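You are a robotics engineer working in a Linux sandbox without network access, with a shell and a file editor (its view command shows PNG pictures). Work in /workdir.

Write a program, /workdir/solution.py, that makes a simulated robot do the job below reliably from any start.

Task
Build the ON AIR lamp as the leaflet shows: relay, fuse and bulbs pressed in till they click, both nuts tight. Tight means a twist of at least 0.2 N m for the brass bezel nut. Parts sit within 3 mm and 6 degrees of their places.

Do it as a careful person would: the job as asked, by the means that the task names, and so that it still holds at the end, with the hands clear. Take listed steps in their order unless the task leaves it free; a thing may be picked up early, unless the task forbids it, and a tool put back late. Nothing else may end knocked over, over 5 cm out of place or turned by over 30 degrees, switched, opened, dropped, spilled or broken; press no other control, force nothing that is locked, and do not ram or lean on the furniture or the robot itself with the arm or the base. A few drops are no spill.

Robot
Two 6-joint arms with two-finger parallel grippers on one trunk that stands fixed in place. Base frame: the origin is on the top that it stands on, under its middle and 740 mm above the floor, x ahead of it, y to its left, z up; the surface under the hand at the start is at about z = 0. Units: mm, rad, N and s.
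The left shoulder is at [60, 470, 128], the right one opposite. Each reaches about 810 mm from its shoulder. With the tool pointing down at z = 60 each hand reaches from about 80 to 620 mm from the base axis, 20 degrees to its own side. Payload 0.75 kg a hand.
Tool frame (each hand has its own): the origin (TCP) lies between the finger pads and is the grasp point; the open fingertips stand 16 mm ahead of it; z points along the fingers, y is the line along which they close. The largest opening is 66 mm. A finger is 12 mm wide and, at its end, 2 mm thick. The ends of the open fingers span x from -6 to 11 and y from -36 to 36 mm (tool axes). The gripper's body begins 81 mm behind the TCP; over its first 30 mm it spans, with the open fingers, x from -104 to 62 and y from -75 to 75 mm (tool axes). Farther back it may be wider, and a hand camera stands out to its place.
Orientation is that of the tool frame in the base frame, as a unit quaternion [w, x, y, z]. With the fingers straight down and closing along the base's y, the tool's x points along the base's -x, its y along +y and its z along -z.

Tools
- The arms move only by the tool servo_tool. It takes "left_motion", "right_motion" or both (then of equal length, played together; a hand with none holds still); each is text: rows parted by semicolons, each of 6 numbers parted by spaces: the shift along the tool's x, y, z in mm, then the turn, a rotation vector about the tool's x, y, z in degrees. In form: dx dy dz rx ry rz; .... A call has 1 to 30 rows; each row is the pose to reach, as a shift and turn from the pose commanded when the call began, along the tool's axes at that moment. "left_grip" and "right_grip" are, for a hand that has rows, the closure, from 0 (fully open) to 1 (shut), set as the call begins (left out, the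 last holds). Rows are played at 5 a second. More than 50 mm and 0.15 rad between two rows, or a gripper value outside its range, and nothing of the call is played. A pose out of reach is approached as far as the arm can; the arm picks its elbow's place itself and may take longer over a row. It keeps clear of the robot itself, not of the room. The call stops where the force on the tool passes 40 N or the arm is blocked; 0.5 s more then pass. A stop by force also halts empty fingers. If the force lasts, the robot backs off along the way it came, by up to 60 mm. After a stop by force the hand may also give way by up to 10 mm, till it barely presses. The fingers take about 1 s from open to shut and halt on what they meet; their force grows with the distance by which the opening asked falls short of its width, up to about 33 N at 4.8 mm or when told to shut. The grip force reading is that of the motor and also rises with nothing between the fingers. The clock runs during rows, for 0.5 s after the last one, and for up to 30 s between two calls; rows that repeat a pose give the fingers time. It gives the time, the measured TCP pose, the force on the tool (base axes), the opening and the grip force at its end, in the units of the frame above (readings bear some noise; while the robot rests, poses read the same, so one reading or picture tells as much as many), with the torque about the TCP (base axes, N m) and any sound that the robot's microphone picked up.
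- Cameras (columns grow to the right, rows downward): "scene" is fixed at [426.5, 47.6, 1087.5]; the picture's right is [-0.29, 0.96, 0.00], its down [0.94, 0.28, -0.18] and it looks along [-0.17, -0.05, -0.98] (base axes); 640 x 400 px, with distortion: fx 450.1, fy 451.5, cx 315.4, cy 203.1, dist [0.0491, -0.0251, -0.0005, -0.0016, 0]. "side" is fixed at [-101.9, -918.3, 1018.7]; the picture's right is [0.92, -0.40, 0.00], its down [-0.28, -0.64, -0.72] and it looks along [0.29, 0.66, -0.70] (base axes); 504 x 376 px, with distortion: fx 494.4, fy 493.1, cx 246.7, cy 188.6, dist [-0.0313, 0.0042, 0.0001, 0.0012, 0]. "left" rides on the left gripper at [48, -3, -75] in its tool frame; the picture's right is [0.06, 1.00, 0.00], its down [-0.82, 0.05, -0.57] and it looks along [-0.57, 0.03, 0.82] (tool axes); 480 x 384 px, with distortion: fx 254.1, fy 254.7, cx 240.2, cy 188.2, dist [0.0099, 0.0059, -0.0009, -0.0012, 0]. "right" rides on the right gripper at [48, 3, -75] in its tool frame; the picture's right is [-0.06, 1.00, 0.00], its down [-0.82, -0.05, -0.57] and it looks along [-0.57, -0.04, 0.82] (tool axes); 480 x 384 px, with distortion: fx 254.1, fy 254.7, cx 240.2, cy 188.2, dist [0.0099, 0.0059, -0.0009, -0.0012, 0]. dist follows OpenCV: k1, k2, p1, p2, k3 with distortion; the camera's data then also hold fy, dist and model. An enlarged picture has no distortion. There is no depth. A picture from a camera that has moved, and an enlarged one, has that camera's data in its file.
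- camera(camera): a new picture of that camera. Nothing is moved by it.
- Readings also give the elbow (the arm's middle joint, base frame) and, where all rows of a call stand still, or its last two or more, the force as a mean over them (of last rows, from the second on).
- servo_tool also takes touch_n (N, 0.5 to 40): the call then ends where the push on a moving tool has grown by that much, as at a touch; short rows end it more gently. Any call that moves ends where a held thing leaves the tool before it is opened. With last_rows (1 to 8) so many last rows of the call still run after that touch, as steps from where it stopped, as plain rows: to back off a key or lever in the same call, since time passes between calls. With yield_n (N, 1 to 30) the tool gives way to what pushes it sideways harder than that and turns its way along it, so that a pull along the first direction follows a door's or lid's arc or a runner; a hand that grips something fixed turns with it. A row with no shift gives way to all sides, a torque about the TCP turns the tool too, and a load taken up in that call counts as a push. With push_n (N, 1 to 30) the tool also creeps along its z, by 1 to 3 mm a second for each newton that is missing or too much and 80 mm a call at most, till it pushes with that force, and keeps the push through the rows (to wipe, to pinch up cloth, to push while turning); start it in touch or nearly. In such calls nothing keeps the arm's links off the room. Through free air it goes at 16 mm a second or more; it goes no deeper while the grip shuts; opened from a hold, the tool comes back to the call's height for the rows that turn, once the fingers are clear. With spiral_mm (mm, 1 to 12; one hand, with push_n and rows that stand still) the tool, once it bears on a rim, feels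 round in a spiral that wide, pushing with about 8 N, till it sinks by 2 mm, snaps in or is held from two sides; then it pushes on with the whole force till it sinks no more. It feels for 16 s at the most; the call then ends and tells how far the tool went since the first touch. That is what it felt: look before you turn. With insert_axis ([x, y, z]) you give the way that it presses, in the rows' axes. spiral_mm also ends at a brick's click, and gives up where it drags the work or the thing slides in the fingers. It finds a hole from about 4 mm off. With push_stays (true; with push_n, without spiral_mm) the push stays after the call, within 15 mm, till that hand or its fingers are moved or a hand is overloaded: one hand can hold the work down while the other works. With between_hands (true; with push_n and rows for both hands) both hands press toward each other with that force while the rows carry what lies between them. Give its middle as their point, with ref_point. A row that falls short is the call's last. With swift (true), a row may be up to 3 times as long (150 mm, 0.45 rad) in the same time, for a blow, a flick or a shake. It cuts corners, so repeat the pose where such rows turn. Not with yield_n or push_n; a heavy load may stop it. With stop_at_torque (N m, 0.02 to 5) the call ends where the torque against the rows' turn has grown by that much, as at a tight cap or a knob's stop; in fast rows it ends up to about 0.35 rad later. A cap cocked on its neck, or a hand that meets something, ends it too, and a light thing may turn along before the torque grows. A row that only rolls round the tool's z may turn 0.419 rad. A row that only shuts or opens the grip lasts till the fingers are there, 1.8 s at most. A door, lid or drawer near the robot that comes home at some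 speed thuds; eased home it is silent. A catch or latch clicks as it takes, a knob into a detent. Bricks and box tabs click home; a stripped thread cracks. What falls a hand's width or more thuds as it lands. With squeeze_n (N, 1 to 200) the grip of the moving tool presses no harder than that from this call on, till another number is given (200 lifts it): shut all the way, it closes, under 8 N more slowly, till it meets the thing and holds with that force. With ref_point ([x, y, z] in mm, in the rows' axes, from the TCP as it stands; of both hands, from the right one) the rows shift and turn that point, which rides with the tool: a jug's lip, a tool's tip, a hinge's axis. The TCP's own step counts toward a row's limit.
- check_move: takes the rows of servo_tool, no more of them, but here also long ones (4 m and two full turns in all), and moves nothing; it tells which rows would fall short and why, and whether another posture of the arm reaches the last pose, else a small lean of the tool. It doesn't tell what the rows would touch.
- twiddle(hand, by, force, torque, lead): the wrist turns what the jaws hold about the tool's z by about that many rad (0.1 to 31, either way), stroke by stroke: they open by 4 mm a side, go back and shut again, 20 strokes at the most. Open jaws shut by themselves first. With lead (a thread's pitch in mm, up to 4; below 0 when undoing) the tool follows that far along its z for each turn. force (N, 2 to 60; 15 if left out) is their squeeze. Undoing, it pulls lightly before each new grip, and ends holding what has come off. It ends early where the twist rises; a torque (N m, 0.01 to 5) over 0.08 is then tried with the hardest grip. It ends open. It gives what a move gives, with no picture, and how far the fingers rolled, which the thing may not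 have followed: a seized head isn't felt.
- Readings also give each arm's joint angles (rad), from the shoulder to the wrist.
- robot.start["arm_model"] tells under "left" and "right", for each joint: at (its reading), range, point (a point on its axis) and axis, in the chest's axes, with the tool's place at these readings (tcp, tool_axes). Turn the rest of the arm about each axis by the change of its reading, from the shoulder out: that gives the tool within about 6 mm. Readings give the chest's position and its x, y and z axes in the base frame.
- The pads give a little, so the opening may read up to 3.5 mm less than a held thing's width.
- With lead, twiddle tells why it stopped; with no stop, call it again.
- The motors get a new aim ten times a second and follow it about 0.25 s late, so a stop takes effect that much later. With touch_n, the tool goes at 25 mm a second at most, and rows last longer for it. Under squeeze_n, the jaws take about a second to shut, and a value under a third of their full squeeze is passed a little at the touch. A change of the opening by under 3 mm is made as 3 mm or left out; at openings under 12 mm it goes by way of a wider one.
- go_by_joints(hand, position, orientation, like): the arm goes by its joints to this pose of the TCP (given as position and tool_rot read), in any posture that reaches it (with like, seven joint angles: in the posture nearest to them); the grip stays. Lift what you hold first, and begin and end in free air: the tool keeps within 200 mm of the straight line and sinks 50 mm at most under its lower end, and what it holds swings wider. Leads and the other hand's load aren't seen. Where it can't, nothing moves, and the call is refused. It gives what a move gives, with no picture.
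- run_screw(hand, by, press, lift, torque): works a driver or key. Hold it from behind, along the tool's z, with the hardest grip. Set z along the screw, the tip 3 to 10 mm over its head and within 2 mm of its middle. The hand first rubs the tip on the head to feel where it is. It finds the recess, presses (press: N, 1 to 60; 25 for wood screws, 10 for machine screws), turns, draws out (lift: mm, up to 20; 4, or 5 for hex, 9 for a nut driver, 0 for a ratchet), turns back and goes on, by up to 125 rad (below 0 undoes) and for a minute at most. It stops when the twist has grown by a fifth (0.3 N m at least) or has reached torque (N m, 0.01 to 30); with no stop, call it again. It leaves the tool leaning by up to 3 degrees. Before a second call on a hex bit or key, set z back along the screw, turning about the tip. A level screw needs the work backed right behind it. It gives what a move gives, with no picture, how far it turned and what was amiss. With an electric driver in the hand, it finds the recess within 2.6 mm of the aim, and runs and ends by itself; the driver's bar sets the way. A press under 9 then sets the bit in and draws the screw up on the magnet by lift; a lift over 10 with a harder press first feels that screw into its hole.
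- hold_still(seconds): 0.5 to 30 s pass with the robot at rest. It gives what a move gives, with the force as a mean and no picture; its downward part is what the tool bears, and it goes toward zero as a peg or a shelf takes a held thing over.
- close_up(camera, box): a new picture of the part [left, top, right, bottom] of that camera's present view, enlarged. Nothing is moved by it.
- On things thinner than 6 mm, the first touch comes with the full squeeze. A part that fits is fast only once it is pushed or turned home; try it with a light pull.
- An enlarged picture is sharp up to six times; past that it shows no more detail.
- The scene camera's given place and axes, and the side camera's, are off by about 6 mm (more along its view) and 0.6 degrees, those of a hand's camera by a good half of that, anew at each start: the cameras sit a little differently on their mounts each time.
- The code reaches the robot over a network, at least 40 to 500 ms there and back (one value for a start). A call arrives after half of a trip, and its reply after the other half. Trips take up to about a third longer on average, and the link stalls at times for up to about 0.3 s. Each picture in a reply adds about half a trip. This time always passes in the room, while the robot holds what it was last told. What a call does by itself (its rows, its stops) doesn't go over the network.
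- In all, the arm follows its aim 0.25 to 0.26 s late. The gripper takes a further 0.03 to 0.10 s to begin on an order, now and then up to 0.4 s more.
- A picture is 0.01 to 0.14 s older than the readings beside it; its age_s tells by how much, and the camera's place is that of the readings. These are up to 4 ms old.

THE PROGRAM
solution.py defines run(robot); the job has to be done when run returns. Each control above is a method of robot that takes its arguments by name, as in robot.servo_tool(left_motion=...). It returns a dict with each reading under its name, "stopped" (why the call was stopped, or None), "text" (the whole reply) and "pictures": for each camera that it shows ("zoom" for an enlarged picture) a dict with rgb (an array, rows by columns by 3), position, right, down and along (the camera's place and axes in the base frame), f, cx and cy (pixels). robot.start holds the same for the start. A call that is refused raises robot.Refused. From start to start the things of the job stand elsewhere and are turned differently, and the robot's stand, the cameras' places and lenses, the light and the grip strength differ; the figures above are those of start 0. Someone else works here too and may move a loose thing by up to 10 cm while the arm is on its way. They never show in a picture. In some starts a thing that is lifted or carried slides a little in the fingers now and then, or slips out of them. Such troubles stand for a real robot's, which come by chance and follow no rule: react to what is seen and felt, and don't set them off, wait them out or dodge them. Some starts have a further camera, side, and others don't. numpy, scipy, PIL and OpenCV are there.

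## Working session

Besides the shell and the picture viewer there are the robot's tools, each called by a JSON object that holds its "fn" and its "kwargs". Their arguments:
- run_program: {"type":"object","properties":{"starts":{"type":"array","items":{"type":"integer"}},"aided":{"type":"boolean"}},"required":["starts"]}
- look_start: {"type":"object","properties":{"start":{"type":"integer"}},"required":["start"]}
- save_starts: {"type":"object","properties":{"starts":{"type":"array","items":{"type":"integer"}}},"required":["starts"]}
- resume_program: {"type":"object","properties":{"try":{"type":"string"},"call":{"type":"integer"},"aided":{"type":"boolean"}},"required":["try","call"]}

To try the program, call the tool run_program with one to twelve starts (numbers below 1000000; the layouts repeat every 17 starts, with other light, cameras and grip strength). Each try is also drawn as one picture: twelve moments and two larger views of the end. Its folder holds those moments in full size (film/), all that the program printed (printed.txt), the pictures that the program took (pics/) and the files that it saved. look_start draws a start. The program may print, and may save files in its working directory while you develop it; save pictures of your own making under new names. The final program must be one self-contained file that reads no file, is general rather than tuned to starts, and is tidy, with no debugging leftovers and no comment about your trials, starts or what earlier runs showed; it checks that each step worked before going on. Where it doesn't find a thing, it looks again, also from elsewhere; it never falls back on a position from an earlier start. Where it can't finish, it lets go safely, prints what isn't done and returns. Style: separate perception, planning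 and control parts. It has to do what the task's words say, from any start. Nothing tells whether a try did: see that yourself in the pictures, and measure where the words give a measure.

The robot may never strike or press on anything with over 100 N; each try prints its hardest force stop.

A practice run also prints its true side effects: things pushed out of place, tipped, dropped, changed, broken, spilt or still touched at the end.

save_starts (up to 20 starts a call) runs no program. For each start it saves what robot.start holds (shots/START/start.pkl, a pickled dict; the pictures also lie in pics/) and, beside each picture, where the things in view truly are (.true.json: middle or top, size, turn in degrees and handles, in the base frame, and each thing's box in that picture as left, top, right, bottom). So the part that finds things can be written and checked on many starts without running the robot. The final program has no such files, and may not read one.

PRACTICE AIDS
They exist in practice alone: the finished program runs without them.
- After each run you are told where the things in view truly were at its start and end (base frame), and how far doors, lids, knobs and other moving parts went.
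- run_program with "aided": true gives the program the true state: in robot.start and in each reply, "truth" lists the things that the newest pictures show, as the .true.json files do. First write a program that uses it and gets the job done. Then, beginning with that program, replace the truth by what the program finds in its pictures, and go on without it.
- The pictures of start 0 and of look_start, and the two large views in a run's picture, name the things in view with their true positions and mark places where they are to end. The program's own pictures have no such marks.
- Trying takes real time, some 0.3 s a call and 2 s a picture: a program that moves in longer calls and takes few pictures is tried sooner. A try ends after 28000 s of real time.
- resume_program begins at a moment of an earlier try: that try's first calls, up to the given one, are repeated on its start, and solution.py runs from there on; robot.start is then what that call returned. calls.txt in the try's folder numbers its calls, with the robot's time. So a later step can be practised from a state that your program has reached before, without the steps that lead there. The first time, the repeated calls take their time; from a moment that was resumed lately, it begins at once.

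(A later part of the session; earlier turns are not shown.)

```bash
cd /workdir; cat src/i_skills.py src/j_job.py
```

```text
# ======================================================================================
# Control, part 3: taking, laying down, inserting, pressing and screwing on.
# ======================================================================================

HOME = 1.3  # A part that is seen less than this over its seat is down on it.
CLICK_FORCES = (12, 18, 24, 30)
NUT_OPENING, NUT_TIPS = 35.0, 5.5  # The fingertips stay this high over the nut's seat, to clear the lenses.
ROLL_RANGE, PITCH = 165.0, 1.0
SNUG, TIGHT = 0.12, 0.32  # N m


def along(direction, distance, T):
    return shift(*distance * direction) @ T


class Grasp:
    """A part in a hand; held is that part in the tool frame, origin the tool's pose where it was taken."""

    def __init__(self, take, put, part, held):
        self.arm, self.hold, self.opening, self.put = take.arm, take.hold, take.opening, put
        self.part, self.held, self.origin = part, held, take.arm.tool

    @property
    def placed(self):
        return self.held.at(self.arm.tool @ self.held.T)


class Worker:
    """Carries out the legs that the planner gives, with one arm at a time."""

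    def __init__(self, bench):
        self.bench, self.rig = bench, bench.rig
        self.grasp, self.arm, self.clicks = None, None, {}

    def planner(self, part, without=None):
        return Planner(self.rig.arms, self.bench.others(without), self.bench.heaps, part)

    def plan(self, part, seat):
        """The next leg that takes a part toward its seat; a loose thing in the way is laid aside first."""
        goal = self.bench.place_of(seat)
        leg = self.planner(part).plan(goal)
        if leg is None:
            self.make_room(part, goal)
            leg = self.planner(part).plan(goal)
        if leg is None:
            raise Setback(f"the {part} cannot be taken where it lies")
        dev_plan(part, leg)  # DEV
        return leg

    def make_room(self, part, goal):
        """Lays aside the one loose thing, if there is one, without which a part could be brought to its goal."""
        points = (part.middle, goal[:3, 3])
        loose = [thing for thing in self.bench.others(part)[1:] if not (thing.fitted or thing.seat)]
        for thing in dict.fromkeys(thing for reach in (25, 50, 100) for at in points for thing in near(loose, at, reach)):
            leg = self.planner(part, thing).plan(goal) and self.planner(thing).aside(points)
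            if leg:
                views = self.bench.examine(self.employ(leg[0].arm), thing)
                take, put = self.planner(thing).aside(points) or leg
                dev_plan(thing, (take, put, False))  # DEV
                self.take(thing, take, put, views)
                return self.lay_down(put)

    def employ(self, arm):
        self.bench.employ(arm)
        self.arm = arm
        return arm

    def hover(self, tool, height, **options):
        """Brings the tool to about this height over a pose."""
        space = self.bench.space()
        stops = space.raised(self.arm, tool, height) or space.raised(self.arm, tool, max(height - 20, 26))
        if not stops:
            raise Setback("a pose is out of reach")
        self.bench.travel(self.arm, stops[0], self.grasp, **options)

    def rise(self, direction=UP):
        """Draws the tool straight away, and a held frame clear off the studs; then on as far as the arm reaches."""
        arm, start, straight = self.arm, self.arm.tool, 18.0
        if self.grasp and self.grasp.part.kind in FRAMES:
            bottom = self.grasp.placed.T[:3, 3]
            if ground(bottom, self.bench.things[1:2]) > MAT_TOP:
                straight = max(straight, STUD_TOP + 8 - bottom[2])
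        path = [arm.calibration.joints(along(direction, step, start))
                for step in [1.5, 4, *np.linspace(10, straight, int(straight / 9))]]
        path = [q for q in path if q is not None]
        path += self.bench.space().raised(arm, along(direction, straight, start), 27)
        self.rig.follow(arm, path or [arm.q], free=False)
        self.rig.resume(arm)

    def take(self, part, take, put, views):
        """Closes the fingers on a part and lifts it."""
        arm, bench, rig = self.employ(take.arm), self.bench, self.rig
        part.tried.append(take.manner)
        self.hover(take.tool, 45, grip=WIDEST)
        view, screens = bench.look(arm), near(bench.others(part), part.middle, 250)
        seen, _ = fit_thing(part.at(take.T), [view] + views, screens, (1.0, 1.0, 2.0))
        _, last = fit_thing(seen, [view], screens, (0.3, 0.3, 0.5))
        dev_fit("hover", part.at(take.T), seen, judge(seen, last, view, screens), [view], screens)  # DEV
        if last.count > 30 and judge(seen, last, view, screens) < 0.4:
            raise Setback(f"the {part} has moved")
        bench.watch_things(view, part, [seen])
        tool = seen.T @ take.hold.G
        rig.glide(arm, along(way_out(tool), 20, tool), grip=take.opening)
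        rig.settle(arm, along(way_out(tool), 20, tool), 1.2 if take.gap > 3 else 0.6, (0, 0, 12))
        rig.glide(arm, tool, stride=6, free=False)
        rig.settle(arm, tool, 0.7, (0, 0, 12), (1, 1, 1, 0.3, 0.3, 0.3), tries=4)
        held = part.at(inverse(arm.tool) @ seen.T)
        held.T[1, 3] += (inverse(take.hold.G) - held.T)[1] @ (0, 0, part.kind.middle, 1)
        off = to_vector(inverse(tool) @ arm.tool)[:3]  # DEV
        rig.grip(arm, 0)
        dev_note("grasp off", off, "closed", arm.width, take.hold.width)  # DEV
        if not -4 < arm.width - take.hold.width < 2.5:
            rig.grip(arm, take.opening)
            raise Setback(f"the fingers missed the {part}")
        self.grasp = Grasp(take, put, part, held)
        self.rise(way_out(tool))
        bench.in_hand(self.grasp)

    def present(self, goal, height):
        """Carries the held part to this height over a pose; gives the pose that it will have there, and a view."""
        grasp = self.grasp
        hold = Hold(inverse(grasp.held.T), grasp.hold.width, grasp.hold.lean, 0.0)
        put = self.planner(grasp.part).put(self.arm, hold, goal)
        if put is None:
            slip = np.abs(to_vector(grasp.held.T @ grasp.hold.G))
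            if slip[:3].max() > 3 or slip[3:].max() > 7:
                raise Setback(f"the {grasp.part} cannot be put down as it is held")
            T = min(alike(grasp.part, goal), key=lambda T: np.abs(T - grasp.put.T)[:3, :3].sum())
            put = Stance(self.arm, hold, T, grasp.put.gap, 0.0)
        self.hover(put.tool, height)
        grasp.opening = min(grasp.opening, put.opening)
        view = self.bench.in_hand(grasp)
        self.bench.watch_things(view, grasp.part, [grasp.placed])
        return put.T, view

    def release(self):
        """Takes the push off, opens the fingers and draws them away."""
        arm, grasp = self.arm, self.grasp
        self.rig.relax(arm)
        grasp.part.T = grasp.placed.T
        self.rig.grip(arm, max(grasp.opening, min(grasp.hold.width + 5, WIDEST)))
        self.grasp = None
        self.rise(way_out(arm.tool))

    def set_down(self, tool):
        self.rig.glide(self.arm, along(UP, 3, tool), stride=10)
        self.rig.glide(self.arm, along(UP, -0.5, tool), free=False)
        self.release()

    def lay_down(self, put):
        T, _ = self.present(put.T, 35)
        self.set_down(T @ inverse(self.grasp.held.T))

    def put_back(self):
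        """Lays the held part down where it was taken, however it sits in the fingers now."""
        grasp = self.grasp
        lowest = [apply(T, grasp.part.shape.cloud)[:, 2].min() for T in (grasp.part.T, grasp.origin @ grasp.held.T)]
        tool = along(UP, max(lowest[0] - lowest[1], 0), grasp.origin)
        self.hover(tool, 35)
        self.set_down(tool)

    def bring(self, part, seat):
        """Takes a part so that it can go into its seat, by way of a free spot where one hold cannot do it."""
        for _ in range(4):
            views = self.bench.examine(self.employ(self.plan(part, seat)[0].arm), part)
            take, put, last = self.plan(part, seat)
            self.take(part, take, put, views)
            if last:
                return
            self.lay_down(put)
        raise Setback(f"the {part} could not be laid out for its last leg")

    def height_over(self, tool):
        """How high the held part is over where it would be with the tool at this pose."""
        return (self.grasp.placed.T - tool @ self.grasp.held.T)[2, 3]

    def dip(self, tool, entry, depth):
        """Lines the held part up just over its entry height, then lowers it by the shoulder joint alone,
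        since every joint that turns adds its scatter."""
        arm, held = self.arm, self.grasp.held
        q = arm.joints(along(UP, entry, tool))
        tip, step = held.T[:3, 3], np.eye(6)[1] * 1e-3
        step = step / (apply(arm.calibration.tool(q), tip) - apply(arm.calibration.tool(q + step), tip))[2]
        start = arm.calibration.tool(q - 2.8 * step)
        turns = (0.3, 0.3, 0.2) if held.kind in PARTS else (1.2, 0.5, 2.8)
        self.rig.glide(arm, along(UP, 1.5, start), stride=6)
        error = self.rig.settle(arm, start, 0.35 if held.kind in PINS else 0.45, tip, (1, 1, 0.4) + turns)
        if error > 4:
            raise Setback(f"something is in the way of the {held}")
        way = self.height_over(tool) - entry + depth
        self.rig.follow(arm, [arm.q + share * way * step for share in (0.25, 0.5, 0.75, 1)], free=False)
        dev_note("lined up", error, SETTLES[-1][0], "sunk", entry - self.height_over(tool), (self.grasp.placed.T - tool @ held.T)[:2, 3], arm.force)  # DEV

    def push(self, tool, force):
        """Pushes the held part straight down, on the line to where it would be with the tool at this pose."""
        self.rig.push(self.arm, along(UP, self.height_over(tool), tool), self.grasp.held.T[:3, 3], force)
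        dev_note("push", force, (self.grasp.placed.T - tool @ self.grasp.held.T)[:3, 3], self.arm.force)  # DEV

    def feel(self):
        """Feels round with the held part until it sinks."""
        self.rig.play(self.arm, [self.arm.aim] * 3, spiral_mm=3, push_n=8,
                      insert_axis=[float(v) for v in -self.arm.tool[2, :3]])

    def drive(self, tool, seat):
        """Gets a bulb, the fuse or the relay into its socket and pushes until it clicks."""
        self.dip(tool, seat.entry, 3.5)
        for force in (7, 12):
            if self.height_over(tool) > seat.entry - 2:
                self.push(tool, force)
        if self.height_over(tool) > seat.entry - 2:
            self.feel()
        for force in CLICK_FORCES:
            if self.height_over(tool) < seat.entry - 2 and not self.clicked(seat):
                self.push(tool, force)

    def lower(self, tool, seat):
        """Lowers a frame, a lens or a nut in short stages; where it bears on a rim, it feels for the way in."""
        end, felt = THREAD if seat.kind is NUT else 0.0, False
        self.dip(tool, seat.entry, 5.5)
        while (height := self.height_over(tool)) > end + 1.0:
            if height < seat.entry - 1.0:
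                self.rig.glide(self.arm, along(UP, max(height - 7, end - 1.5), tool), stride=3.5, free=False)
            if height - self.height_over(tool) < 2.0:
                if felt or self.height_over(tool) < seat.safe:
                    break
                self.feel()
                felt = True

    def clicked(self, seat):
        return self.rig.clicks > self.clicks[seat]

    def insert(self, seat):
        """Puts the held part into its seat and lets go of it."""
        grasp, bench = self.grasp, self.bench
        self.clicks[seat] = self.rig.clicks
        for _ in range(3):
            planned = bench.place_of(seat)
            T, view = self.present(planned, seat.entry + 17)
            goal = bench.sight_seat(seat, view, grasp.placed) @ inverse(planned) @ T
            (self.drive if seat.kind in PINS else self.lower)(goal @ inverse(grasp.held.T), seat)
            if not self.clicked(seat):
                with contextlib.suppress(Setback):
                    bench.in_hand(grasp, learn=False)
            off = (grasp.placed.T - goal)[:3, 3]
            dev_note("inserted", off, angle_between(grasp.placed.T[:3, 2], UP), self.arm.force)  # DEV
            if self.clicked(seat) or off[2] < seat.safe and np.linalg.norm(off[:2]) < 6:
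                grasp.part.seat = seat
                return self.release()
            self.rise()
        raise Setback(f"the {grasp.part} does not go into its seat")

    def stand_over(self, part, point, tip, opening):
        """Brings an arm straight down over a point; gives the tool's pose at that point."""
        found = self.planner(part).upright(point, tip, opening, self.arm)
        if found is None:
            raise Setback(f"the {part} cannot be reached from above")
        self.employ(found[0])
        self.hover(found[1], 30, grip=opening)
        return found[1]

    def press(self, part, forces):
        """Presses on a part's top with shut fingers, harder and harder until it clicks."""
        rig, tip, clicks = self.rig, (2.5, 0, FINGERTIP), self.rig.clicks
        tool = self.stand_over(part, apply(part.T, (0, 0, part.kind.height)), tip, 0)
        arm = self.arm
        rig.grip(arm, 0)
        rig.glide(arm, along(UP, 4, tool), stride=8)
        rig.settle(arm, along(UP, 2.5, tool), 0.6, tip)
        rig.glide(arm, along(UP, -1.5, tool), stride=1.5, free=False)
        for force in forces:
            rig.push(arm, along(UP, apply(arm.tool - tool, tip)[2], tool), tip, force)
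            drift = apply(arm.tool - tool, tip)
            dev_note("pressed", force, drift, arm.force)  # DEV
            if rig.clicks > clicks or np.linalg.norm(drift[:2]) > 3.5:
                break
        rig.relax(arm)
        self.rise()

    def screw(self, nut, seat):
        """Runs a nut down its stud stroke by stroke, centring on it anew each time, and tightens it."""
        rig, level = self.rig, self.bench.place_of(seat)[2, 3]
        self.stand_over(nut, np.r_[nut.T[:2, 3], level + NUT_TIPS], (0, 0, FINGERTIP), NUT_OPENING)
        arm = self.arm
        for _ in range(16):
            rig.roll(arm, -ROLL_RANGE - arm.roll, 23)
            self.centre_on(nut, seat, level + NUT_TIPS + FINGERTIP)
            rig.grip(arm, 0)
            if not self.holds_nut():
                raise Setback("the fingers missed the nut")
            t0 = arm.tool  # DEV
            stopped = rig.roll(arm, ROLL_RANGE - arm.roll, 14, stop_at_torque=SNUG)
            dev_note("stroke", arm.roll, arm.torque[2], arm.twist, arm.width, (arm.tool - t0)[:3, 3])  # DEV
            nut.T[2, 3] = max(nut.T[2, 3] - PITCH * (arm.roll + ROLL_RANGE) / 360, level)
            tight = (stopped or arm.twist > SNUG) and self.tighten()
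            rig.relax(arm)
            rig.grip(arm, NUT_OPENING)
            if tight:
                return self.rise()
        raise Setback("the nut does not get tight")

    def holds_nut(self):
        return 21 < self.arm.width < 27

    def centre_on(self, nut, seat, height):
        """Sets the open hand, at whatever roll it has, on a nut's axis with the tool at this height."""
        arm, point = self.arm, (0, 0, 12)

        def goal():
            return frame(np.r_[nut.T[:2, 3], height], -UP, arm.tool[:3, 1])
        if arm.tool[2, 3] > height + 10:
            self.bench.on_stud(arm, nut, seat)
            self.rig.glide(arm, along(UP, 16, goal()), stride=8)
            self.rig.settle(arm, along(UP, 16, goal()), 1.0, point)
            self.rig.glide(arm, goal(), stride=5, free=False)
        self.bench.on_stud(arm, nut, seat)
        error = self.rig.settle(arm, goal(), 0.6, point, (1, 1, 0.7, 0.4, 0.4, 0.01), tries=6)
        self.rig.relax(arm)
        dev_note("centred", error, SETTLES[-1][0], (arm.tool - goal())[:3, 3])  # DEV

    def tighten(self):
        """Turns on in small steps until the twist of a tight nut is reached; tells whether it was."""
        arm, twists = self.arm, [0.0]
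        readings = []  # DEV
        while self.holds_nut() and arm.roll < ROLL_RANGE + 3 and len(twists) < 14 and twists[-1] > 0.6 * max(twists) - 0.03:
            if self.rig.roll(arm, 2.0 if twists[-1] > 0.7 * TIGHT else 4.0, 2):
                break
            twists.append(arm.twist)
            readings.append(arm.torque[2])  # DEV
            if twists[-1] > TIGHT and arm.torque[2] > 0.87 * TIGHT:
                dev_note("tight", np.array(twists), np.array(readings))  # DEV
                return True
        dev_note("not tight", np.array(twists), np.array(readings))  # DEV
        return False

    def secure(self, part, seat):
        """Makes a part that stands in its seat fast there, and checks that it is."""
        arm = self.arm if self.arm.tool[2, 3] < 200 else min(
            self.rig.arms, key=lambda arm: np.linalg.norm(arm.shoulder - part.middle))
        height = self.bench.inspect(self.employ(arm), part, seat)
        for attempt in range(3):
            silent = seat.kind in PINS and not self.clicked(seat)
            dev_note("height", height, "silent" if silent else "")  # DEV
            if seat.kind is NUT and (attempt == 0 or height > HOME):
                self.screw(part, seat)
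            elif seat.kind in PINS and (silent or height > 2 * HOME):
                self.press(part, CLICK_FORCES + (35,) * attempt)
            elif seat.kind is LENS and height > HOME:
                self.press(part, (4, 6 + 3 * attempt))
            else:
                break
            height = self.bench.inspect(self.arm, part, seat)
        if height > (HOME if seat.kind in PINS and not self.clicked(seat) else 2 * HOME):
            if seat.kind not in PINS + (NUT,):
                part.seat = None
            raise Setback(f"the {part} stands {height:.0f} mm too high")
        if seat.kind in PINS and not self.clicked(seat):
            print(f"The {part} is down in its socket and was pressed hard, but no click was heard.")
        part.T = frame(np.r_[part.T[:2, 3], self.bench.place_of(seat)[2, 3]], UP, part.T[:3, 1])
        part.fitted = True

    def recover(self):
        """After a setback: lays down what is still held, and takes the hand up into free air."""
        arm = self.arm
        if arm is None:
            return
        self.rig.call("hold_still", seconds=0.5)
        if self.grasp and not self.grasp.part.seat and arm.width > 0.5 * self.grasp.hold.width:
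            try:
                self.rise()
                return self.put_back()
            except Setback as trouble:
                print(f"While putting a part back: {trouble}.")
        self.grasp = None
        self.rig.grip(arm, min(arm.width + 9, WIDEST))
        if arm.tool[2, 3] < 130:
            self.rise(way_out(arm.tool))
        self.rig.resume(arm)


# ======================================================================================
# The job.
# ======================================================================================

TRIES = 7


class Job:
    """The leaflet's steps in their order; after a setback it looks again and goes on."""

    def __init__(self, robot):
        self.rig = Rig(robot)
        self.bench = Bench(self.rig)
        self.worker = Worker(self.bench)
        self.open_seats = [list(step) for step in STEPS]
        self.stale = True

    def attempt(self, action, *arguments):
        """Tells whether an action worked; if not, the hands are made free and the bench will be surveyed anew."""
        try:
            action(*arguments)
            return True
        except (Setback, np.linalg.LinAlgError) as trouble:
            print(f"Setback: {trouble}.")
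        self.stale = True
        for _ in range(3):
            try:
                self.worker.recover()
                break
            except Setback as trouble:
                print(f"While freeing the hand: {trouble}.")
        return False

    def look_around(self):
        if self.stale:
            self.bench.survey()
            self.stale = False

    def prepare(self):
        for arm in self.rig.arms:
            self.rig.resume(arm)
        self.look_around()
        for arm in self.rig.arms:
            if len(arm.calibration.sightings) < 4:
                self.bench.calibrate(arm)

    def choose(self, seat, step):
        """The part for a seat. Like parts go to like seats in their order along the lamp."""
        self.look_around()
        for thing in self.bench.things:
            if thing.seat is seat:
                return thing
        if not self.bench.loose(seat):
            self.bench.survey()
        if not self.bench.loose(seat):
            self.bench.search(seat)
        parts = sorted(self.bench.loose(seat), key=lambda part: part.middle[1])
        if not parts:
            raise Setback(f"no {seat} is in sight")
        rank = sum(other.kind is seat.kind and other.letter == seat.letter and other.T[1, 3] < seat.T[1, 3]
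                   for other in step)
        return min(parts, key=lambda part: (part.failures, abs(parts.index(part) - rank)))

    def fill(self, seat, step):
        part = self.choose(seat, step)
        print("SEAT", seat, seat.T[:2, 3], "t=%.0f" % self.rig.reply["time_s"])  # DEV
        if not part.seat:
            part.failures += 1
            self.worker.bring(part, seat)
            self.worker.insert(seat)
        self.worker.secure(part, seat)

    def complete(self, step):
        """Fills the seats of one step; tells whether all are filled."""
        failures = {seat: 0 for seat in step}
        while step:
            dev_checkpoint(self)  # DEV
            seat = min(step, key=lambda seat: failures[seat] // 2)
            if failures[seat] >= TRIES:
                return False
            if self.attempt(self.fill, seat, step):
                step.remove(seat)
            else:
                failures[seat] += 1
        return True

    def withdraw(self):
        for arm in self.rig.arms:
            self.bench.park(arm)

    def run(self):
        if any(self.attempt(self.prepare) for _ in range(3)):
            all(self.complete(step) for step in self.open_seats)
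        any(self.attempt(self.withdraw) for _ in range(3))
        missing = [str(seat) for step in self.open_seats for seat in step]
        print("Not done: " + ", ".join(missing) + "." if missing else "The lamp is built.")


def run(robot):
    Job(robot).run()
```

```bash
cd /workdir; cat src/h_bench.py src/f_motion.py
```

```text
# ======================================================================================
# Perception, part 3: keeping track of the things on the bench.
# ======================================================================================

AREA = np.array([[-160, -520], [320, 520]])
# Where each hand's camera looks to learn the arm: x, y toward its own side, distance, turn and lean.
SURVEY_LOOKS = ((40, 110, 230, 0, 0), (150, 260, 230, -70, 0), (20, 100, 190, 80, 0), (0, 40, 190, 20, -35),
                (160, 280, 210, 30, -20), (100, 60, 210, -100, 10), (10, 110, 180, -30, 25), (0, 120, 170, 160, 0))


class Bench:
    """What the program knows of the things, and the looks by which it learns it."""

    def __init__(self, rig):
        self.rig, self.scene, self.heaps, self.misses, self.alarms = rig, None, [], [], []
        self.things = [Thing(BOARD, np.eye(4)), Thing(BASE, np.eye(4)), Thing(GRID, shift(110, 0, MAT_TOP)),
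                       Thing(BEZEL, shift(RAILS[0][0], 0, MAT_TOP + 8))]

    def loose(self, seat):
        """The known parts that would suit a seat."""
        return [thing for thing in self.things
                if thing.kind is seat.kind and thing.letter == seat.letter and not thing.seat]

    def others(self, part):
        return [thing for thing in self.things if thing is not part]

    def carrier(self, seat):
        return next(thing for thing in self.things if thing.kind is seat.carrier)

    def place_of(self, seat):
        return self.carrier(seat).T @ seat.T

    def space(self, without=None):
        return Space(self.rig.arms, self.others(without), self.heaps)

    def travel(self, arm, q, grasp=None, **options):
        """Takes the arm to these joint angles on a free way."""
        way = self.space(grasp and grasp.part).way(arm, q, grasp and grasp.held)
        if way is None:
            raise Setback("there is no free way for the arm")
        self.rig.swing(arm, way, **options)

    def park(self, arm):
        """Takes the arm to its own side, out of the fixed camera's view and the other arm's way."""
        q = arm.chain.solve(shift(260, 560 * arm.side, 220) @ DOWN)
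        if np.abs(q - arm.q).max() > 0.05:
            if self.scene is None:
                self.rig.swing(arm, [q])
            else:
                self.travel(arm, q)

    def employ(self, arm):
        for other in self.rig.arms:
            if other is not arm:
                self.park(other)

    def survey(self):
        """Finds the lamp, and every part that is not fitted yet, with the fixed camera."""
        for arm in self.rig.arms:
            self.park(arm)
        whole = View(self.rig.picture("scene"), self.scene)
        if self.scene is None:
            whole.T = inverse(find_board(whole, self.things)) @ whole.given
        points = [(x, y, 15) for x in range(*AREA[:, 0], 30) for y in range(*AREA[:, 1], 30)]
        tiles = [View(self.rig.picture("scene", box), whole.T) for box in tile_boxes(whole, np.array(points), 3)]
        if self.scene is None:
            self.place_cameras(whole, tiles)
        plan = Plan(tiles, *AREA)
        for view in tiles:
            view.level = plan.level
        self.heaps = find_heaps(whole)
        self.follow_frames(whole, tiles)
        self.things = [thing for thing in self.things if thing.seat or thing.kind not in PARTS
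                       or still_there(thing, tiles, near(self.things[:4], thing.middle))]
        self.things += find_parts(plan, self.things, self.unlikely)
        dev_things(self)  # DEV

    def unlikely(self, point):
        """Whether a place lies on a heap, or close looks have twice found nothing there."""
        return sum(np.linalg.norm((point - miss)[:2]) < 10 for miss in self.misses) > 1 \
            or any(heap.clearance(np.array([[*point[:2], 40]]))[0] < -18 for heap in self.heaps)

    def place_cameras(self, whole, tiles):
        """Ties the fixed camera, and through it the robot, to the board."""
        pivot = (90, 0, 20)
        camera, _ = fit_camera(tiles, whole.T, self.things, (), [10, 10, 10, 1, 1, 1], (12, 8, 5, 4), pivot)
        camera, fit = fit_camera(tiles, camera, self.things[:2], self.things[2:], [5, 5, 5, 0.5, 0.5, 0.5], (4, 3, 2),
                                 pivot)
        if fit.support < 0.5:
            raise Setback("the lamp's base is not in sight")
        self.scene = camera
        for view in tiles + [whole]:
            view.T = camera
        base = camera @ inverse(whole.given)
        for arm in self.rig.arms:
            arm.calibration.base = level(base)

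    def follow_frames(self, whole, tiles):
        """Finds the lamp by its topmost frame, and the frames that are still loose."""
        frames = self.things[1:4]
        top = [thing for thing in frames if thing.fitted][-1]
        for thing in [top] + [thing for thing in frames if not thing.fitted]:
            screens = [other for other in self.things[:4] if other is not thing and not (other.fitted and thing.fitted)]
            found, support = find_frame(thing, whole, tiles, screens)
            motion = found.T @ inverse(thing.T)
            dev_note("frame", thing, support, to_vector(inverse(thing.T) @ found.T))  # DEV
            if thing is not top:
                thing.T = found.T
            elif support > 0.6 and top.displacement(level(motion)) > 3:
                self.move_lamp(level(motion))

    def move_lamp(self, motion):
        if self.things[1].displacement(motion) > 2.4: dev_note("LAMP MOVED", to_vector(motion))  # DEV
        for thing in self.things:
            if thing.fitted or thing.seat:
                thing.T = motion @ thing.T

    def search(self, seat):
        """Looks over the table with the hands' cameras until a part for this seat is found."""
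        self.misses = []
        for arm in self.rig.arms:
            self.employ(arm)
            for y, x in itertools.product((60, 220, 380), (-110, 40, 190)):
                if not self.loose(seat):
                    point = np.array([x, y * arm.side, MAT_TOP])
                    way = self.space().way_to_view(arm, point, 270, view_cost(arm, [], 0, 45))
                    if way:
                        self.rig.swing(arm, way, grip=WIDEST)
                        plan = Plan([self.look(arm)], point[:2] - 170, point[:2] + 170)
                        self.things += find_parts(plan, self.things, self.unlikely)

    def look(self, arm, grasp=None, learn=True):
        """A view from the hand's camera. What it shows of the board and the base refines the arm's calibration."""
        self.rig.call("hold_still", seconds=0.5)
        calibration = arm.calibration
        view = View(self.rig.picture(arm.name), calibration.camera(arm.q))
        riding = [Thing(fingers(round(arm.width), 1.5), np.eye(4))] + ([grasp.held] if grasp else [])
        doubt = calibration.doubt(arm.q)
        marks = self.things[:4 if doubt[1] > 0.4 else 2]

        def screens(camera):
            tool = camera @ inverse(calibration.seat())
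            return [thing.at(tool @ thing.T) for thing in riding] + [
                thing for thing in self.others(grasp and grasp.part) if thing not in marks]
        DEVSTATE["look"] = ""  # DEV
        if learn:
            if len(calibration.sightings) > 5:
                self.watch_lamp(view, screens(view.T))
            camera, fit = locate_hand_camera(view, doubt, marks, screens)
            dev_look(self, arm, view, camera, fit)  # DEV
            if fit.support > (0.42 if len(calibration.sightings) < 8 else 0.7) and fit.count > 60:
                calibration.add(arm.q, camera, 4 * fit.covariance)
        view.T = calibration.camera(arm.q)
        view.screens = [riding[0].at(arm.tool)]
        return view

    def watch_things(self, view, part, held=()):
        """Raises a setback, once for each place, where a view shows that a loose thing other than this part moved."""
        for thing in near(self.others(part)[1:], view.T[:3, 3], 260):
            if not (thing.fitted or thing.seat or any(np.linalg.norm(thing.middle - at) < 8 for at in self.alarms)):
                screens = view.screens + list(held) + [other for other in self.others(part)[1:] if other is not thing]
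                if has_left(thing, view, screens):
                    self.alarms.append(thing.middle)
                    raise Setback(f"the {thing} has been moved")

    def move_by_stud(self, seat, point):
        """The lamp was drawn by a nut's stud to this point; it turned about the other stud."""
        here, other = self.place_of(seat)[:3, 3], apply(self.things[1].T, -seat.T[:3, 3])
        self.move_lamp(shift(*point[:2]) @ turn(z=heading(point - other) - heading(here - other)) @ shift(*-here[:2]))

    def watch_lamp(self, view, screens):
        """The lamp stands loose on the mat; follows it where a view shows clearly that it has slid."""
        base = self.things[1]
        found, fit = measure_frame(base, view, screens, False)
        if fit.count > 80 and fit.support < 0.9:
            found, fit = measure_frame(base, view, screens, True)
        if base.displacement(level(found.T @ inverse(base.T))) > 1.5:
            found, fit = fit_thing(found, [view], screens, (1.5, 1.5, 1.5, 0.3, 0.3, 0.5))
        motion = level(found.T) @ inverse(level(base.T))
        certain = 4 * np.sqrt(fit.covariance[0, 0] + fit.covariance[1, 1] + 9 * fit.covariance[5, 5])
        if fit.count > 80 and fit.support > 0.75 and base.displacement(motion) > max(2.5, certain):
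            self.move_lamp(motion)

    def calibrate(self, arm):
        """Learns where the arm truly is, from views of the board in different postures."""
        for x, y, distance, yaw, lean in SURVEY_LOOKS:
            seat = arm.calibration.seat()
            camera = turn(z=yaw * arm.side) @ turn(y=lean) @ DOWN @ pose(rotation=seat[:3, :3])
            tool = shift(*((x, y * arm.side, 20) - distance * camera[:3, 2])) @ camera @ inverse(seat)
            tool[2, 3] = max(tool[2, 3], 130)
            q, _ = posture(arm, tool)
            if q is not None:
                self.rig.swing(arm, [q])
                self.look(arm)
        self.park(arm)
        if len(arm.calibration.sightings) < 4:
            raise Setback(f"the {arm.name} hand's camera does not find the board")

    def view_of(self, arm, part, earlier, slant=0, leeway=45):
        """A view of a part from close by, from another direction than the earlier views."""
        way = self.space().way_to_view(arm, part.middle, 165 if part.kind in PARTS else 230,
                                       view_cost(arm, earlier, slant, leeway))
        if way is None:
            raise Setback(f"the {part} cannot be looked at")
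        self.rig.swing(arm, way, grip=WIDEST)
        view = self.look(arm)
        self.watch_things(view, part)
        return view

    def examine(self, arm, part):
        """Measures where a loose part lies, from two sides; gives the views."""
        views, screens = [], near(self.others(part), part.middle, 70 if part.kind in PARTS else 250)
        for _ in range(2):
            views.append(self.view_of(arm, part, views))
        found, score = measure_loose(part, views, screens)
        if 0.15 < score < 0.6:
            third = self.view_of(arm, part, views)
            for pair in [[view, third] for view in views]:
                found, score, views = max((found, score, views), (*measure_loose(part, pair, screens), pair),
                                          key=lambda option: option[1])
        dev_fit("examine", part, found, score, views, screens)  # DEV
        if score < 0.55:
            if part.kind in PARTS:
                self.misses.append(part.middle)
                self.things.remove(part)
            raise Setback(f"the {part} is not where it was seen")
        part.T = found.T
        return views

    def in_hand(self, grasp, learn=True):
        """Measures anew how a part sits in the fingers; gives the view."""
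        arm = grasp.arm
        view = self.look(arm, grasp, learn)
        if arm.width < 0.5 * grasp.hold.width:
            raise Setback(f"the {grasp.part} has slipped out of the fingers")
        found, score = measure_held(grasp.placed, arm.tool, view)
        dev_fit("in hand", grasp.placed, found, score, [view], [], arm.tool)  # DEV
        if score < 0.4:
            raise Setback(f"the {grasp.part} is not in the fingers as it was taken")
        grasp.held = found.at(inverse(arm.tool) @ found.T)
        return view

    def on_stud(self, arm, nut, seat):
        """Measures where a nut stands between the open fingers; the lamp has come along with it."""
        view, screens = self.look(arm, learn=False), near(self.others(nut)[2:], nut.middle)
        options = [fit_thing(nut, [view], screens, (reach, reach, 0.5, 0.3, 0.3, 0.3), reach > 2) for reach in (1.5, 4.0)]
        found, fit = max(options, key=lambda option: option[1].support + 0.05 * (option is options[0]))
        dev_fit("on stud", nut, found, judge(found, fit, view, screens), [view], screens)  # DEV
        if judge(found, fit, view, screens) < 0.45:
            raise Setback("the nut is not between the fingers")
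        self.move_by_stud(seat, found.T[:3, 3])
        nut.T = shift(*found.T[:3, 3])

    def sight_seat(self, seat, view, part):
        """Where one view shows a seat to be; the part is in the picture as given."""
        carrier = self.carrier(seat)
        screens = [part] + [thing for thing in self.things if thing.fitted and thing is not carrier]
        found, fit = measure_frame(carrier, view, screens, False)
        if fit.count > 40 and fit.support < 0.75:
            found, fit = measure_frame(carrier, view, screens, True)
            if fit.support < 0.45:
                raise Setback("the lamp is not where it was")
        goal = level(found.T @ inverse(carrier.T)) @ self.place_of(seat)
        dev_note("seat", goal[:2, 3] - self.place_of(seat)[:2, 3], fit.support, fit.count)  # DEV
        return goal

    def inspect(self, arm, part, seat):
        """How high a part that was let go stands over its seat, by slanting views."""
        views = []
        for _ in range(2):
            views.append(self.view_of(arm, part, views, 45, 15))
            goal = self.sight_seat(seat, views[-1], part)
            expected = part.at(min(alike(part, goal), key=lambda T: np.abs(T - part.T)[:3, :3].sum()))
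            screens = near(self.others(part), part.middle, 70 if part.kind in PARTS else 250)
            found, score = measure_seated(expected, views, screens, seat.entry)
            dev_fit("inspect", expected, found, score, views, screens)  # DEV
            if score > 0.6:
                break
        if score < 0.45:
            part.seat = None
            raise Setback(f"the {part} is not in its seat")
        part.T = found.T
        base = part.shape.corners[0]
        return float((apply(found.T, base) - apply(expected.T, base))[:, 2].max())




# ======================================================================================
# Control, part 2: moving the soft arms. Each joint trails its command by a sag and by a
# friction band, so the commands lead the wanted angles by what the readings have shown.
# ======================================================================================

class Setback(Exception):
    """A step did not work; the caller looks again and tries anew."""


def quaternion(T):
    x, y, z, w = Rotation.from_matrix(T[:3, :3]).as_quat()
    return [float(w), float(x), float(y), float(z)]


JOINT_GRAIN, JOINT_SCATTER = np.radians(0.03), np.radians(0.12)
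STIFFNESS = np.array([80.0, 265.0, 265.0, 67.0, 67.0, 9.5])  # N m for each radian that a joint trails.


class Trail:
    """How far each joint's command must lead it: an offset, a share of its load, and its friction."""

    def __init__(self, chain):
        self.chain = chain
        self.terms = np.radians([[0, 0, 0.13], [0, -0.13, 0.66], [0, -0.16, 0.38],
                                 [0, -0.5, 0.1], [0, -0.3, 0.2], [0, 0, 0.17]])
        spread = np.radians([[0.03, 0, 0.05], [0.2, 0.04, 0.15], [0.15, 0.06, 0.1],
                             [0.05, 0.5, 0.05], [0.05, 0.3, 0.07], [0.05, 0, 0.07]])
        self.covariance = np.array([np.diag(row ** 2) for row in spread])

    def features(self, q, way):
        return np.stack([np.ones(6), self.chain.weight_torques(q), way * np.ones(6)], 1)

    def lead(self, q, way=0.0):
        return (self.terms * self.features(q, way)).sum(1)

    def learn(self, q, way, lead):
        for j, f in enumerate(self.features(q, way)):
            if way[j]:
                self.covariance[j, 0, 0] += np.radians(0.02) ** 2
                gain = self.covariance[j] @ f / (f @ self.covariance[j] @ f + JOINT_SCATTER ** 2)
                self.terms[j] += gain * np.clip(lead[j] - self.terms[j] @ f, -0.008, 0.008)
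                self.covariance[j] -= np.outer(gain, f @ self.covariance[j])


class Arm:
    """The state of one arm: what it reads and what it was told."""

    def __init__(self, name, start):
        self.name, self.side = name, 1 if name == "left" else -1
        self.chain = Chain(start["arm_model"][name], np.array(start["chest position"]))
        self.trail = Trail(self.chain)
        self.read(start)
        self.aim, self.aim_known = self.q + self.trail.lead(self.q), False
        mount = inverse(self.chain.forward(self.q)) @ View(start["pictures"][name]).given
        self.calibration = Calibration(self.chain, np.eye(4), mount)

    def read(self, reply):
        """Takes in a reply; the joint angles are sharpened with the finer reading of the tool's place."""
        self.all_joints = np.array(reply[self.name + "_joint angles"], float)
        q = self.all_joints[JOINTS]
        w, x, y, z = reply[self.name + "_tool_rot"]
        read = pose(reply[self.name + "_position"], Rotation.from_quat([x, y, z, w]).as_matrix())
        weights = np.r_[np.full(3, 1 / 0.12), np.full(3, 1 / np.radians(0.06))]
        error = difference(read, self.chain.forward(q))
        J = self.chain.jacobian(q) * weights[:, None]
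        self.q = q + np.linalg.solve(J.T @ J + np.eye(6) / 0.0005 ** 2,
                                     J.T @ (weights * np.r_[error[:3], np.radians(error[3:])]))
        self.width = float(reply[self.name + "_grip_width"])
        self.force = np.array(reply[self.name + "_wrist_force"], float)
        self.torque = np.array(reply[self.name + "_ft_torque"], float)

    @property
    def tool(self):
        return self.calibration.tool(self.q)

    @property
    def shoulder(self):
        return apply(self.calibration.base, self.chain.shoulder)

    @property
    def roll(self):
        """The last joint's angle about the tool's z, in degrees."""
        return np.degrees(self.chain.sense * self.q[5])

    @property
    def twist(self):
        """The torque about the tool's z (N m) by the last joint's give, without its friction."""
        return STIFFNESS[5] * (self.chain.sense * (self.aim - self.q)[5] - self.trail.terms[5, 2])

    def joints(self, T):
        q = self.calibration.joints(T)
        if q is None:
            raise Setback("a pose is out of reach")
        return q

    def commands(self, path):
        """The commands that draw the joints along a path of angles, and the way each turns last."""
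        aims, before, way = [], self.q, np.zeros(6)
        for q in path:
            moving = np.abs(q - before) > JOINT_GRAIN
            way, before = np.where(moving, np.sign(q - before), way), np.where(moving, q, before)
            aims.append(before + self.trail.lead(before, way))
        return aims, way

    def correction(self, goal, weights, point):
        """The joint step toward a pose that turns as few joints as it can, since each adds scatter."""
        tool = self.tool
        error = difference(goal @ shift(*point), tool @ shift(*point)) * weights
        J = np.stack([difference(self.calibration.tool(self.q + d) @ shift(*point), tool @ shift(*point))
                      for d in np.eye(6) * 1e-3], 1) * 1e3 * weights[:, None]
        best = (np.inf, None)
        for chosen in list(itertools.product((False, True), repeat=6))[1:]:
            part, step = J[:, chosen], np.zeros(6)
            step[list(chosen)] = np.linalg.solve(part.T @ part + 100 * np.eye(sum(chosen)), part.T @ error)
            cost = ((error - J @ step) ** 2).sum() + 0.25 * ((part * JOINT_SCATTER) ** 2).sum()
            best = min(best, (cost, step), key=lambda pair: pair[0])
        return best[1], np.linalg.norm(error)

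    def pushing(self, T, point, force):
        """The command with which the tool, held up at T, pushes straight down with a point that rides with it."""
        q, tool = self.joints(T), self.calibration.tool
        torques = force * np.array([apply(tool(q) - tool(q + d), point)[2] for d in np.eye(6) * 1e-3])
        return q + self.trail.lead(q, 0.5 * np.tanh(torques / 0.3)) + torques / STIFFNESS

    def rows(self, aims):
        to_command = inverse(self.chain.forward(self.aim))
        return ";".join(" ".join(f"{v:.3f}" for v in to_vector(to_command @ self.chain.forward(aim)))
                        for aim in aims)


class Rig:
    """Both arms and the cameras."""

    def __init__(self, robot):
        self.robot, self.clicks = robot, 0
        self.arms = [Arm(name, robot.start) for name in ("left", "right")]

    def call(self, tool, **arguments):
        try:
            self.reply = getattr(self.robot, tool)(**arguments)
        except self.robot.Refused as refusal:
            raise Setback(f"{tool} was refused: {refusal}")
        for arm in self.arms:
            arm.read(self.reply)
        self.clicks += any(line.startswith("heard") and ("snap" in line or "click" in line)
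                           for line in self.reply["text"].splitlines())
        dev_call(self, tool, arguments)  # DEV
        return self.reply

    def play(self, arm, aims, grip=None, **options):
        """Sends one arm its commands, joint angles for each row; gives why it was stopped, or None."""
        count = int(np.abs(aims[0] - arm.aim)[:5].max() / 0.05)
        aims = list(np.linspace(arm.aim, aims[0], count + 2)[1:-1]) + list(aims)
        if grip is not None:
            options[arm.name + "_grip"] = float(np.clip(1 - grip / WIDEST, 0, 1))
        for first in range(0, len(aims), 30):
            part = aims[first:first + 30]
            stopped = self.call("servo_tool", **{arm.name + "_motion": arm.rows(part)}, **options)["stopped"]
            arm.aim = part[-1]
            if stopped or "push_n" in options:
                arm.aim, arm.aim_known = arm.q, False
                self.resume(arm)
            if stopped:
                return stopped
        return None

    def resume(self, arm):
        """After a call that set its own commands, gives the arm one that the program knows, where it stands."""
        if not arm.aim_known:
            aim = arm.q + arm.trail.lead(arm.q)
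            before = arm.tool  # DEV
            T = arm.chain.forward(aim)
            with contextlib.suppress(Setback):
                self.call("go_by_joints", hand=arm.name, position=[float(v) for v in T[:3, 3]],
                          orientation=quaternion(T), like=[float(v) for v in arm.all_joints])
                arm.aim, arm.aim_known = aim, True
            dev_note("resume", arm.aim_known, difference(arm.tool, before)[:3])  # DEV

    def follow(self, arm, path, free=True, **options):
        """Draws an arm along a path of joint angles; in free air the trail is learnt from it."""
        (aims, way), before = arm.commands(path), arm.q
        stopped = self.play(arm, aims + aims[-1:], **options)
        if stopped:
            raise Setback(f"the arm was stopped: {stopped}")
        if np.abs(arm.q - arm.aim).max() > 0.08:
            arm.aim_known = False
            self.resume(arm)
            raise Setback("the arm fell short of its way")
        if free and arm.aim_known:
            arm.trail.learn(arm.q, way * (way * (arm.q - before) > 3 * JOINT_GRAIN), arm.aim - arm.q)

    def glide(self, arm, goal, stride=20.0, **options):
        """Moves the tool along a straight line."""
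        v = difference(goal, arm.tool)
        count = int(np.ceil(max(np.linalg.norm(v[:3]) / stride, np.linalg.norm(v[3:]) / 4, 1)))
        self.follow(arm, [arm.joints(moved(arm.tool, v * k / count)) for k in range(1, count + 1)], **options)

    def settle(self, arm, goal, tolerance, point, weights=(1, 1, 0.6, 0.4, 0.4, 0.4), tries=12):
        """Corrects the tool until a point that rides with it is where the goal has it; gives the error left."""
        extra = np.zeros(6)
        for attempt in range(tries + 1):
            (step, error), before = arm.correction(goal, np.array(weights), point), arm.q
            if error < tolerance * (1 + 0.05 * attempt) or attempt == tries:
                SETTLES.append((attempt, error))  # DEV
                return error
            extra = extra * (extra * step > 0)
            stopped = self.play(arm, [arm.q + step + arm.trail.lead(arm.q, np.sign(step)) + extra])
            if stopped:
                raise Setback(f"the arm was stopped: {stopped}")
            stuck = np.abs(arm.q - before) < 0.4 * np.abs(step)
            extra = stuck * np.clip(extra + np.sign(step) * 0.7 * JOINT_SCATTER, -0.008, 0.008)

    def push(self, arm, T, point, force):
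        """Builds up a push straight down."""
        aim = arm.pushing(T, point, force)
        self.play(arm, list(np.linspace(arm.aim, aim, 4)[1:]) + [aim] * 2)

    def relax(self, arm):
        """Takes off whatever the tool pushes with, where it stands."""
        self.play(arm, [arm.q + arm.trail.lead(arm.q)] * 2)

    def swing(self, arm, stops, **options):
        """Turns the joints evenly from one set of angles to the next."""
        path = []
        for a, b in zip([arm.q] + stops, stops):
            tools = [arm.chain.forward(a + share * (b - a)) for share in np.linspace(0, 1, 13)]
            steps = np.array([difference(T, before) for before, T in zip(tools, tools[1:])])
            pace = max(np.linalg.norm(steps[:, :3], axis=1).max() / 32, np.linalg.norm(steps[:, 3:], axis=1).max() / 6)
            count = int(np.ceil(12 * pace * 1.2)) + 1
            ease = np.interp(np.arange(1, count + 1) / count, [0, 0.15, 0.85, 1], [0, 0.09, 0.91, 1])
            path += [a + share * (b - a) for share in ease]
        self.follow(arm, path, **options)

    def grip(self, arm, width):
        """Sets the opening while the arm stands still."""
        self.play(arm, [arm.aim] * 3, grip=width)

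    def roll(self, arm, angle, stride, **options):
        """Turns the hand about its own axis by the last joint alone; gives why it was stopped, or None."""
        step = np.eye(6)[5] * arm.chain.sense * np.radians(angle)
        count = int(np.ceil(abs(angle) / stride))
        return self.play(arm, [arm.aim + step * min(k / count, 1) for k in range(1, count + 3)], **options)

    def picture(self, camera, box=None):
        if box is None:
            return self.robot.camera(camera=camera)["pictures"][camera]
        return self.robot.close_up(camera=camera, box=[int(v) for v in box])["pictures"]["zoom"]


TRAILS, SETTLES = [], []  # DEV
def dev_call(rig, tool, arguments):  # DEV
    rig.count = getattr(rig, "count", 0) + 1  # DEV
    extra = [l for l in rig.reply["text"].split("\n") if not l.startswith(("left_", "right_", "chest", "time_s", "left joints", "right joints", "stops so far"))]  # DEV
    far = [(a.name, np.degrees(a.q).round(0), np.degrees(a.aim - a.q).round(1)) for a in rig.arms if tool == "hold_still" and np.abs(a.aim - a.q).max() > 0.05]  # DEV
    if extra or far: print("   [%.0f %s] %s %s" % (rig.reply["time_s"], tool, " | ".join(extra)[:400], far or ""))  # DEV
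```

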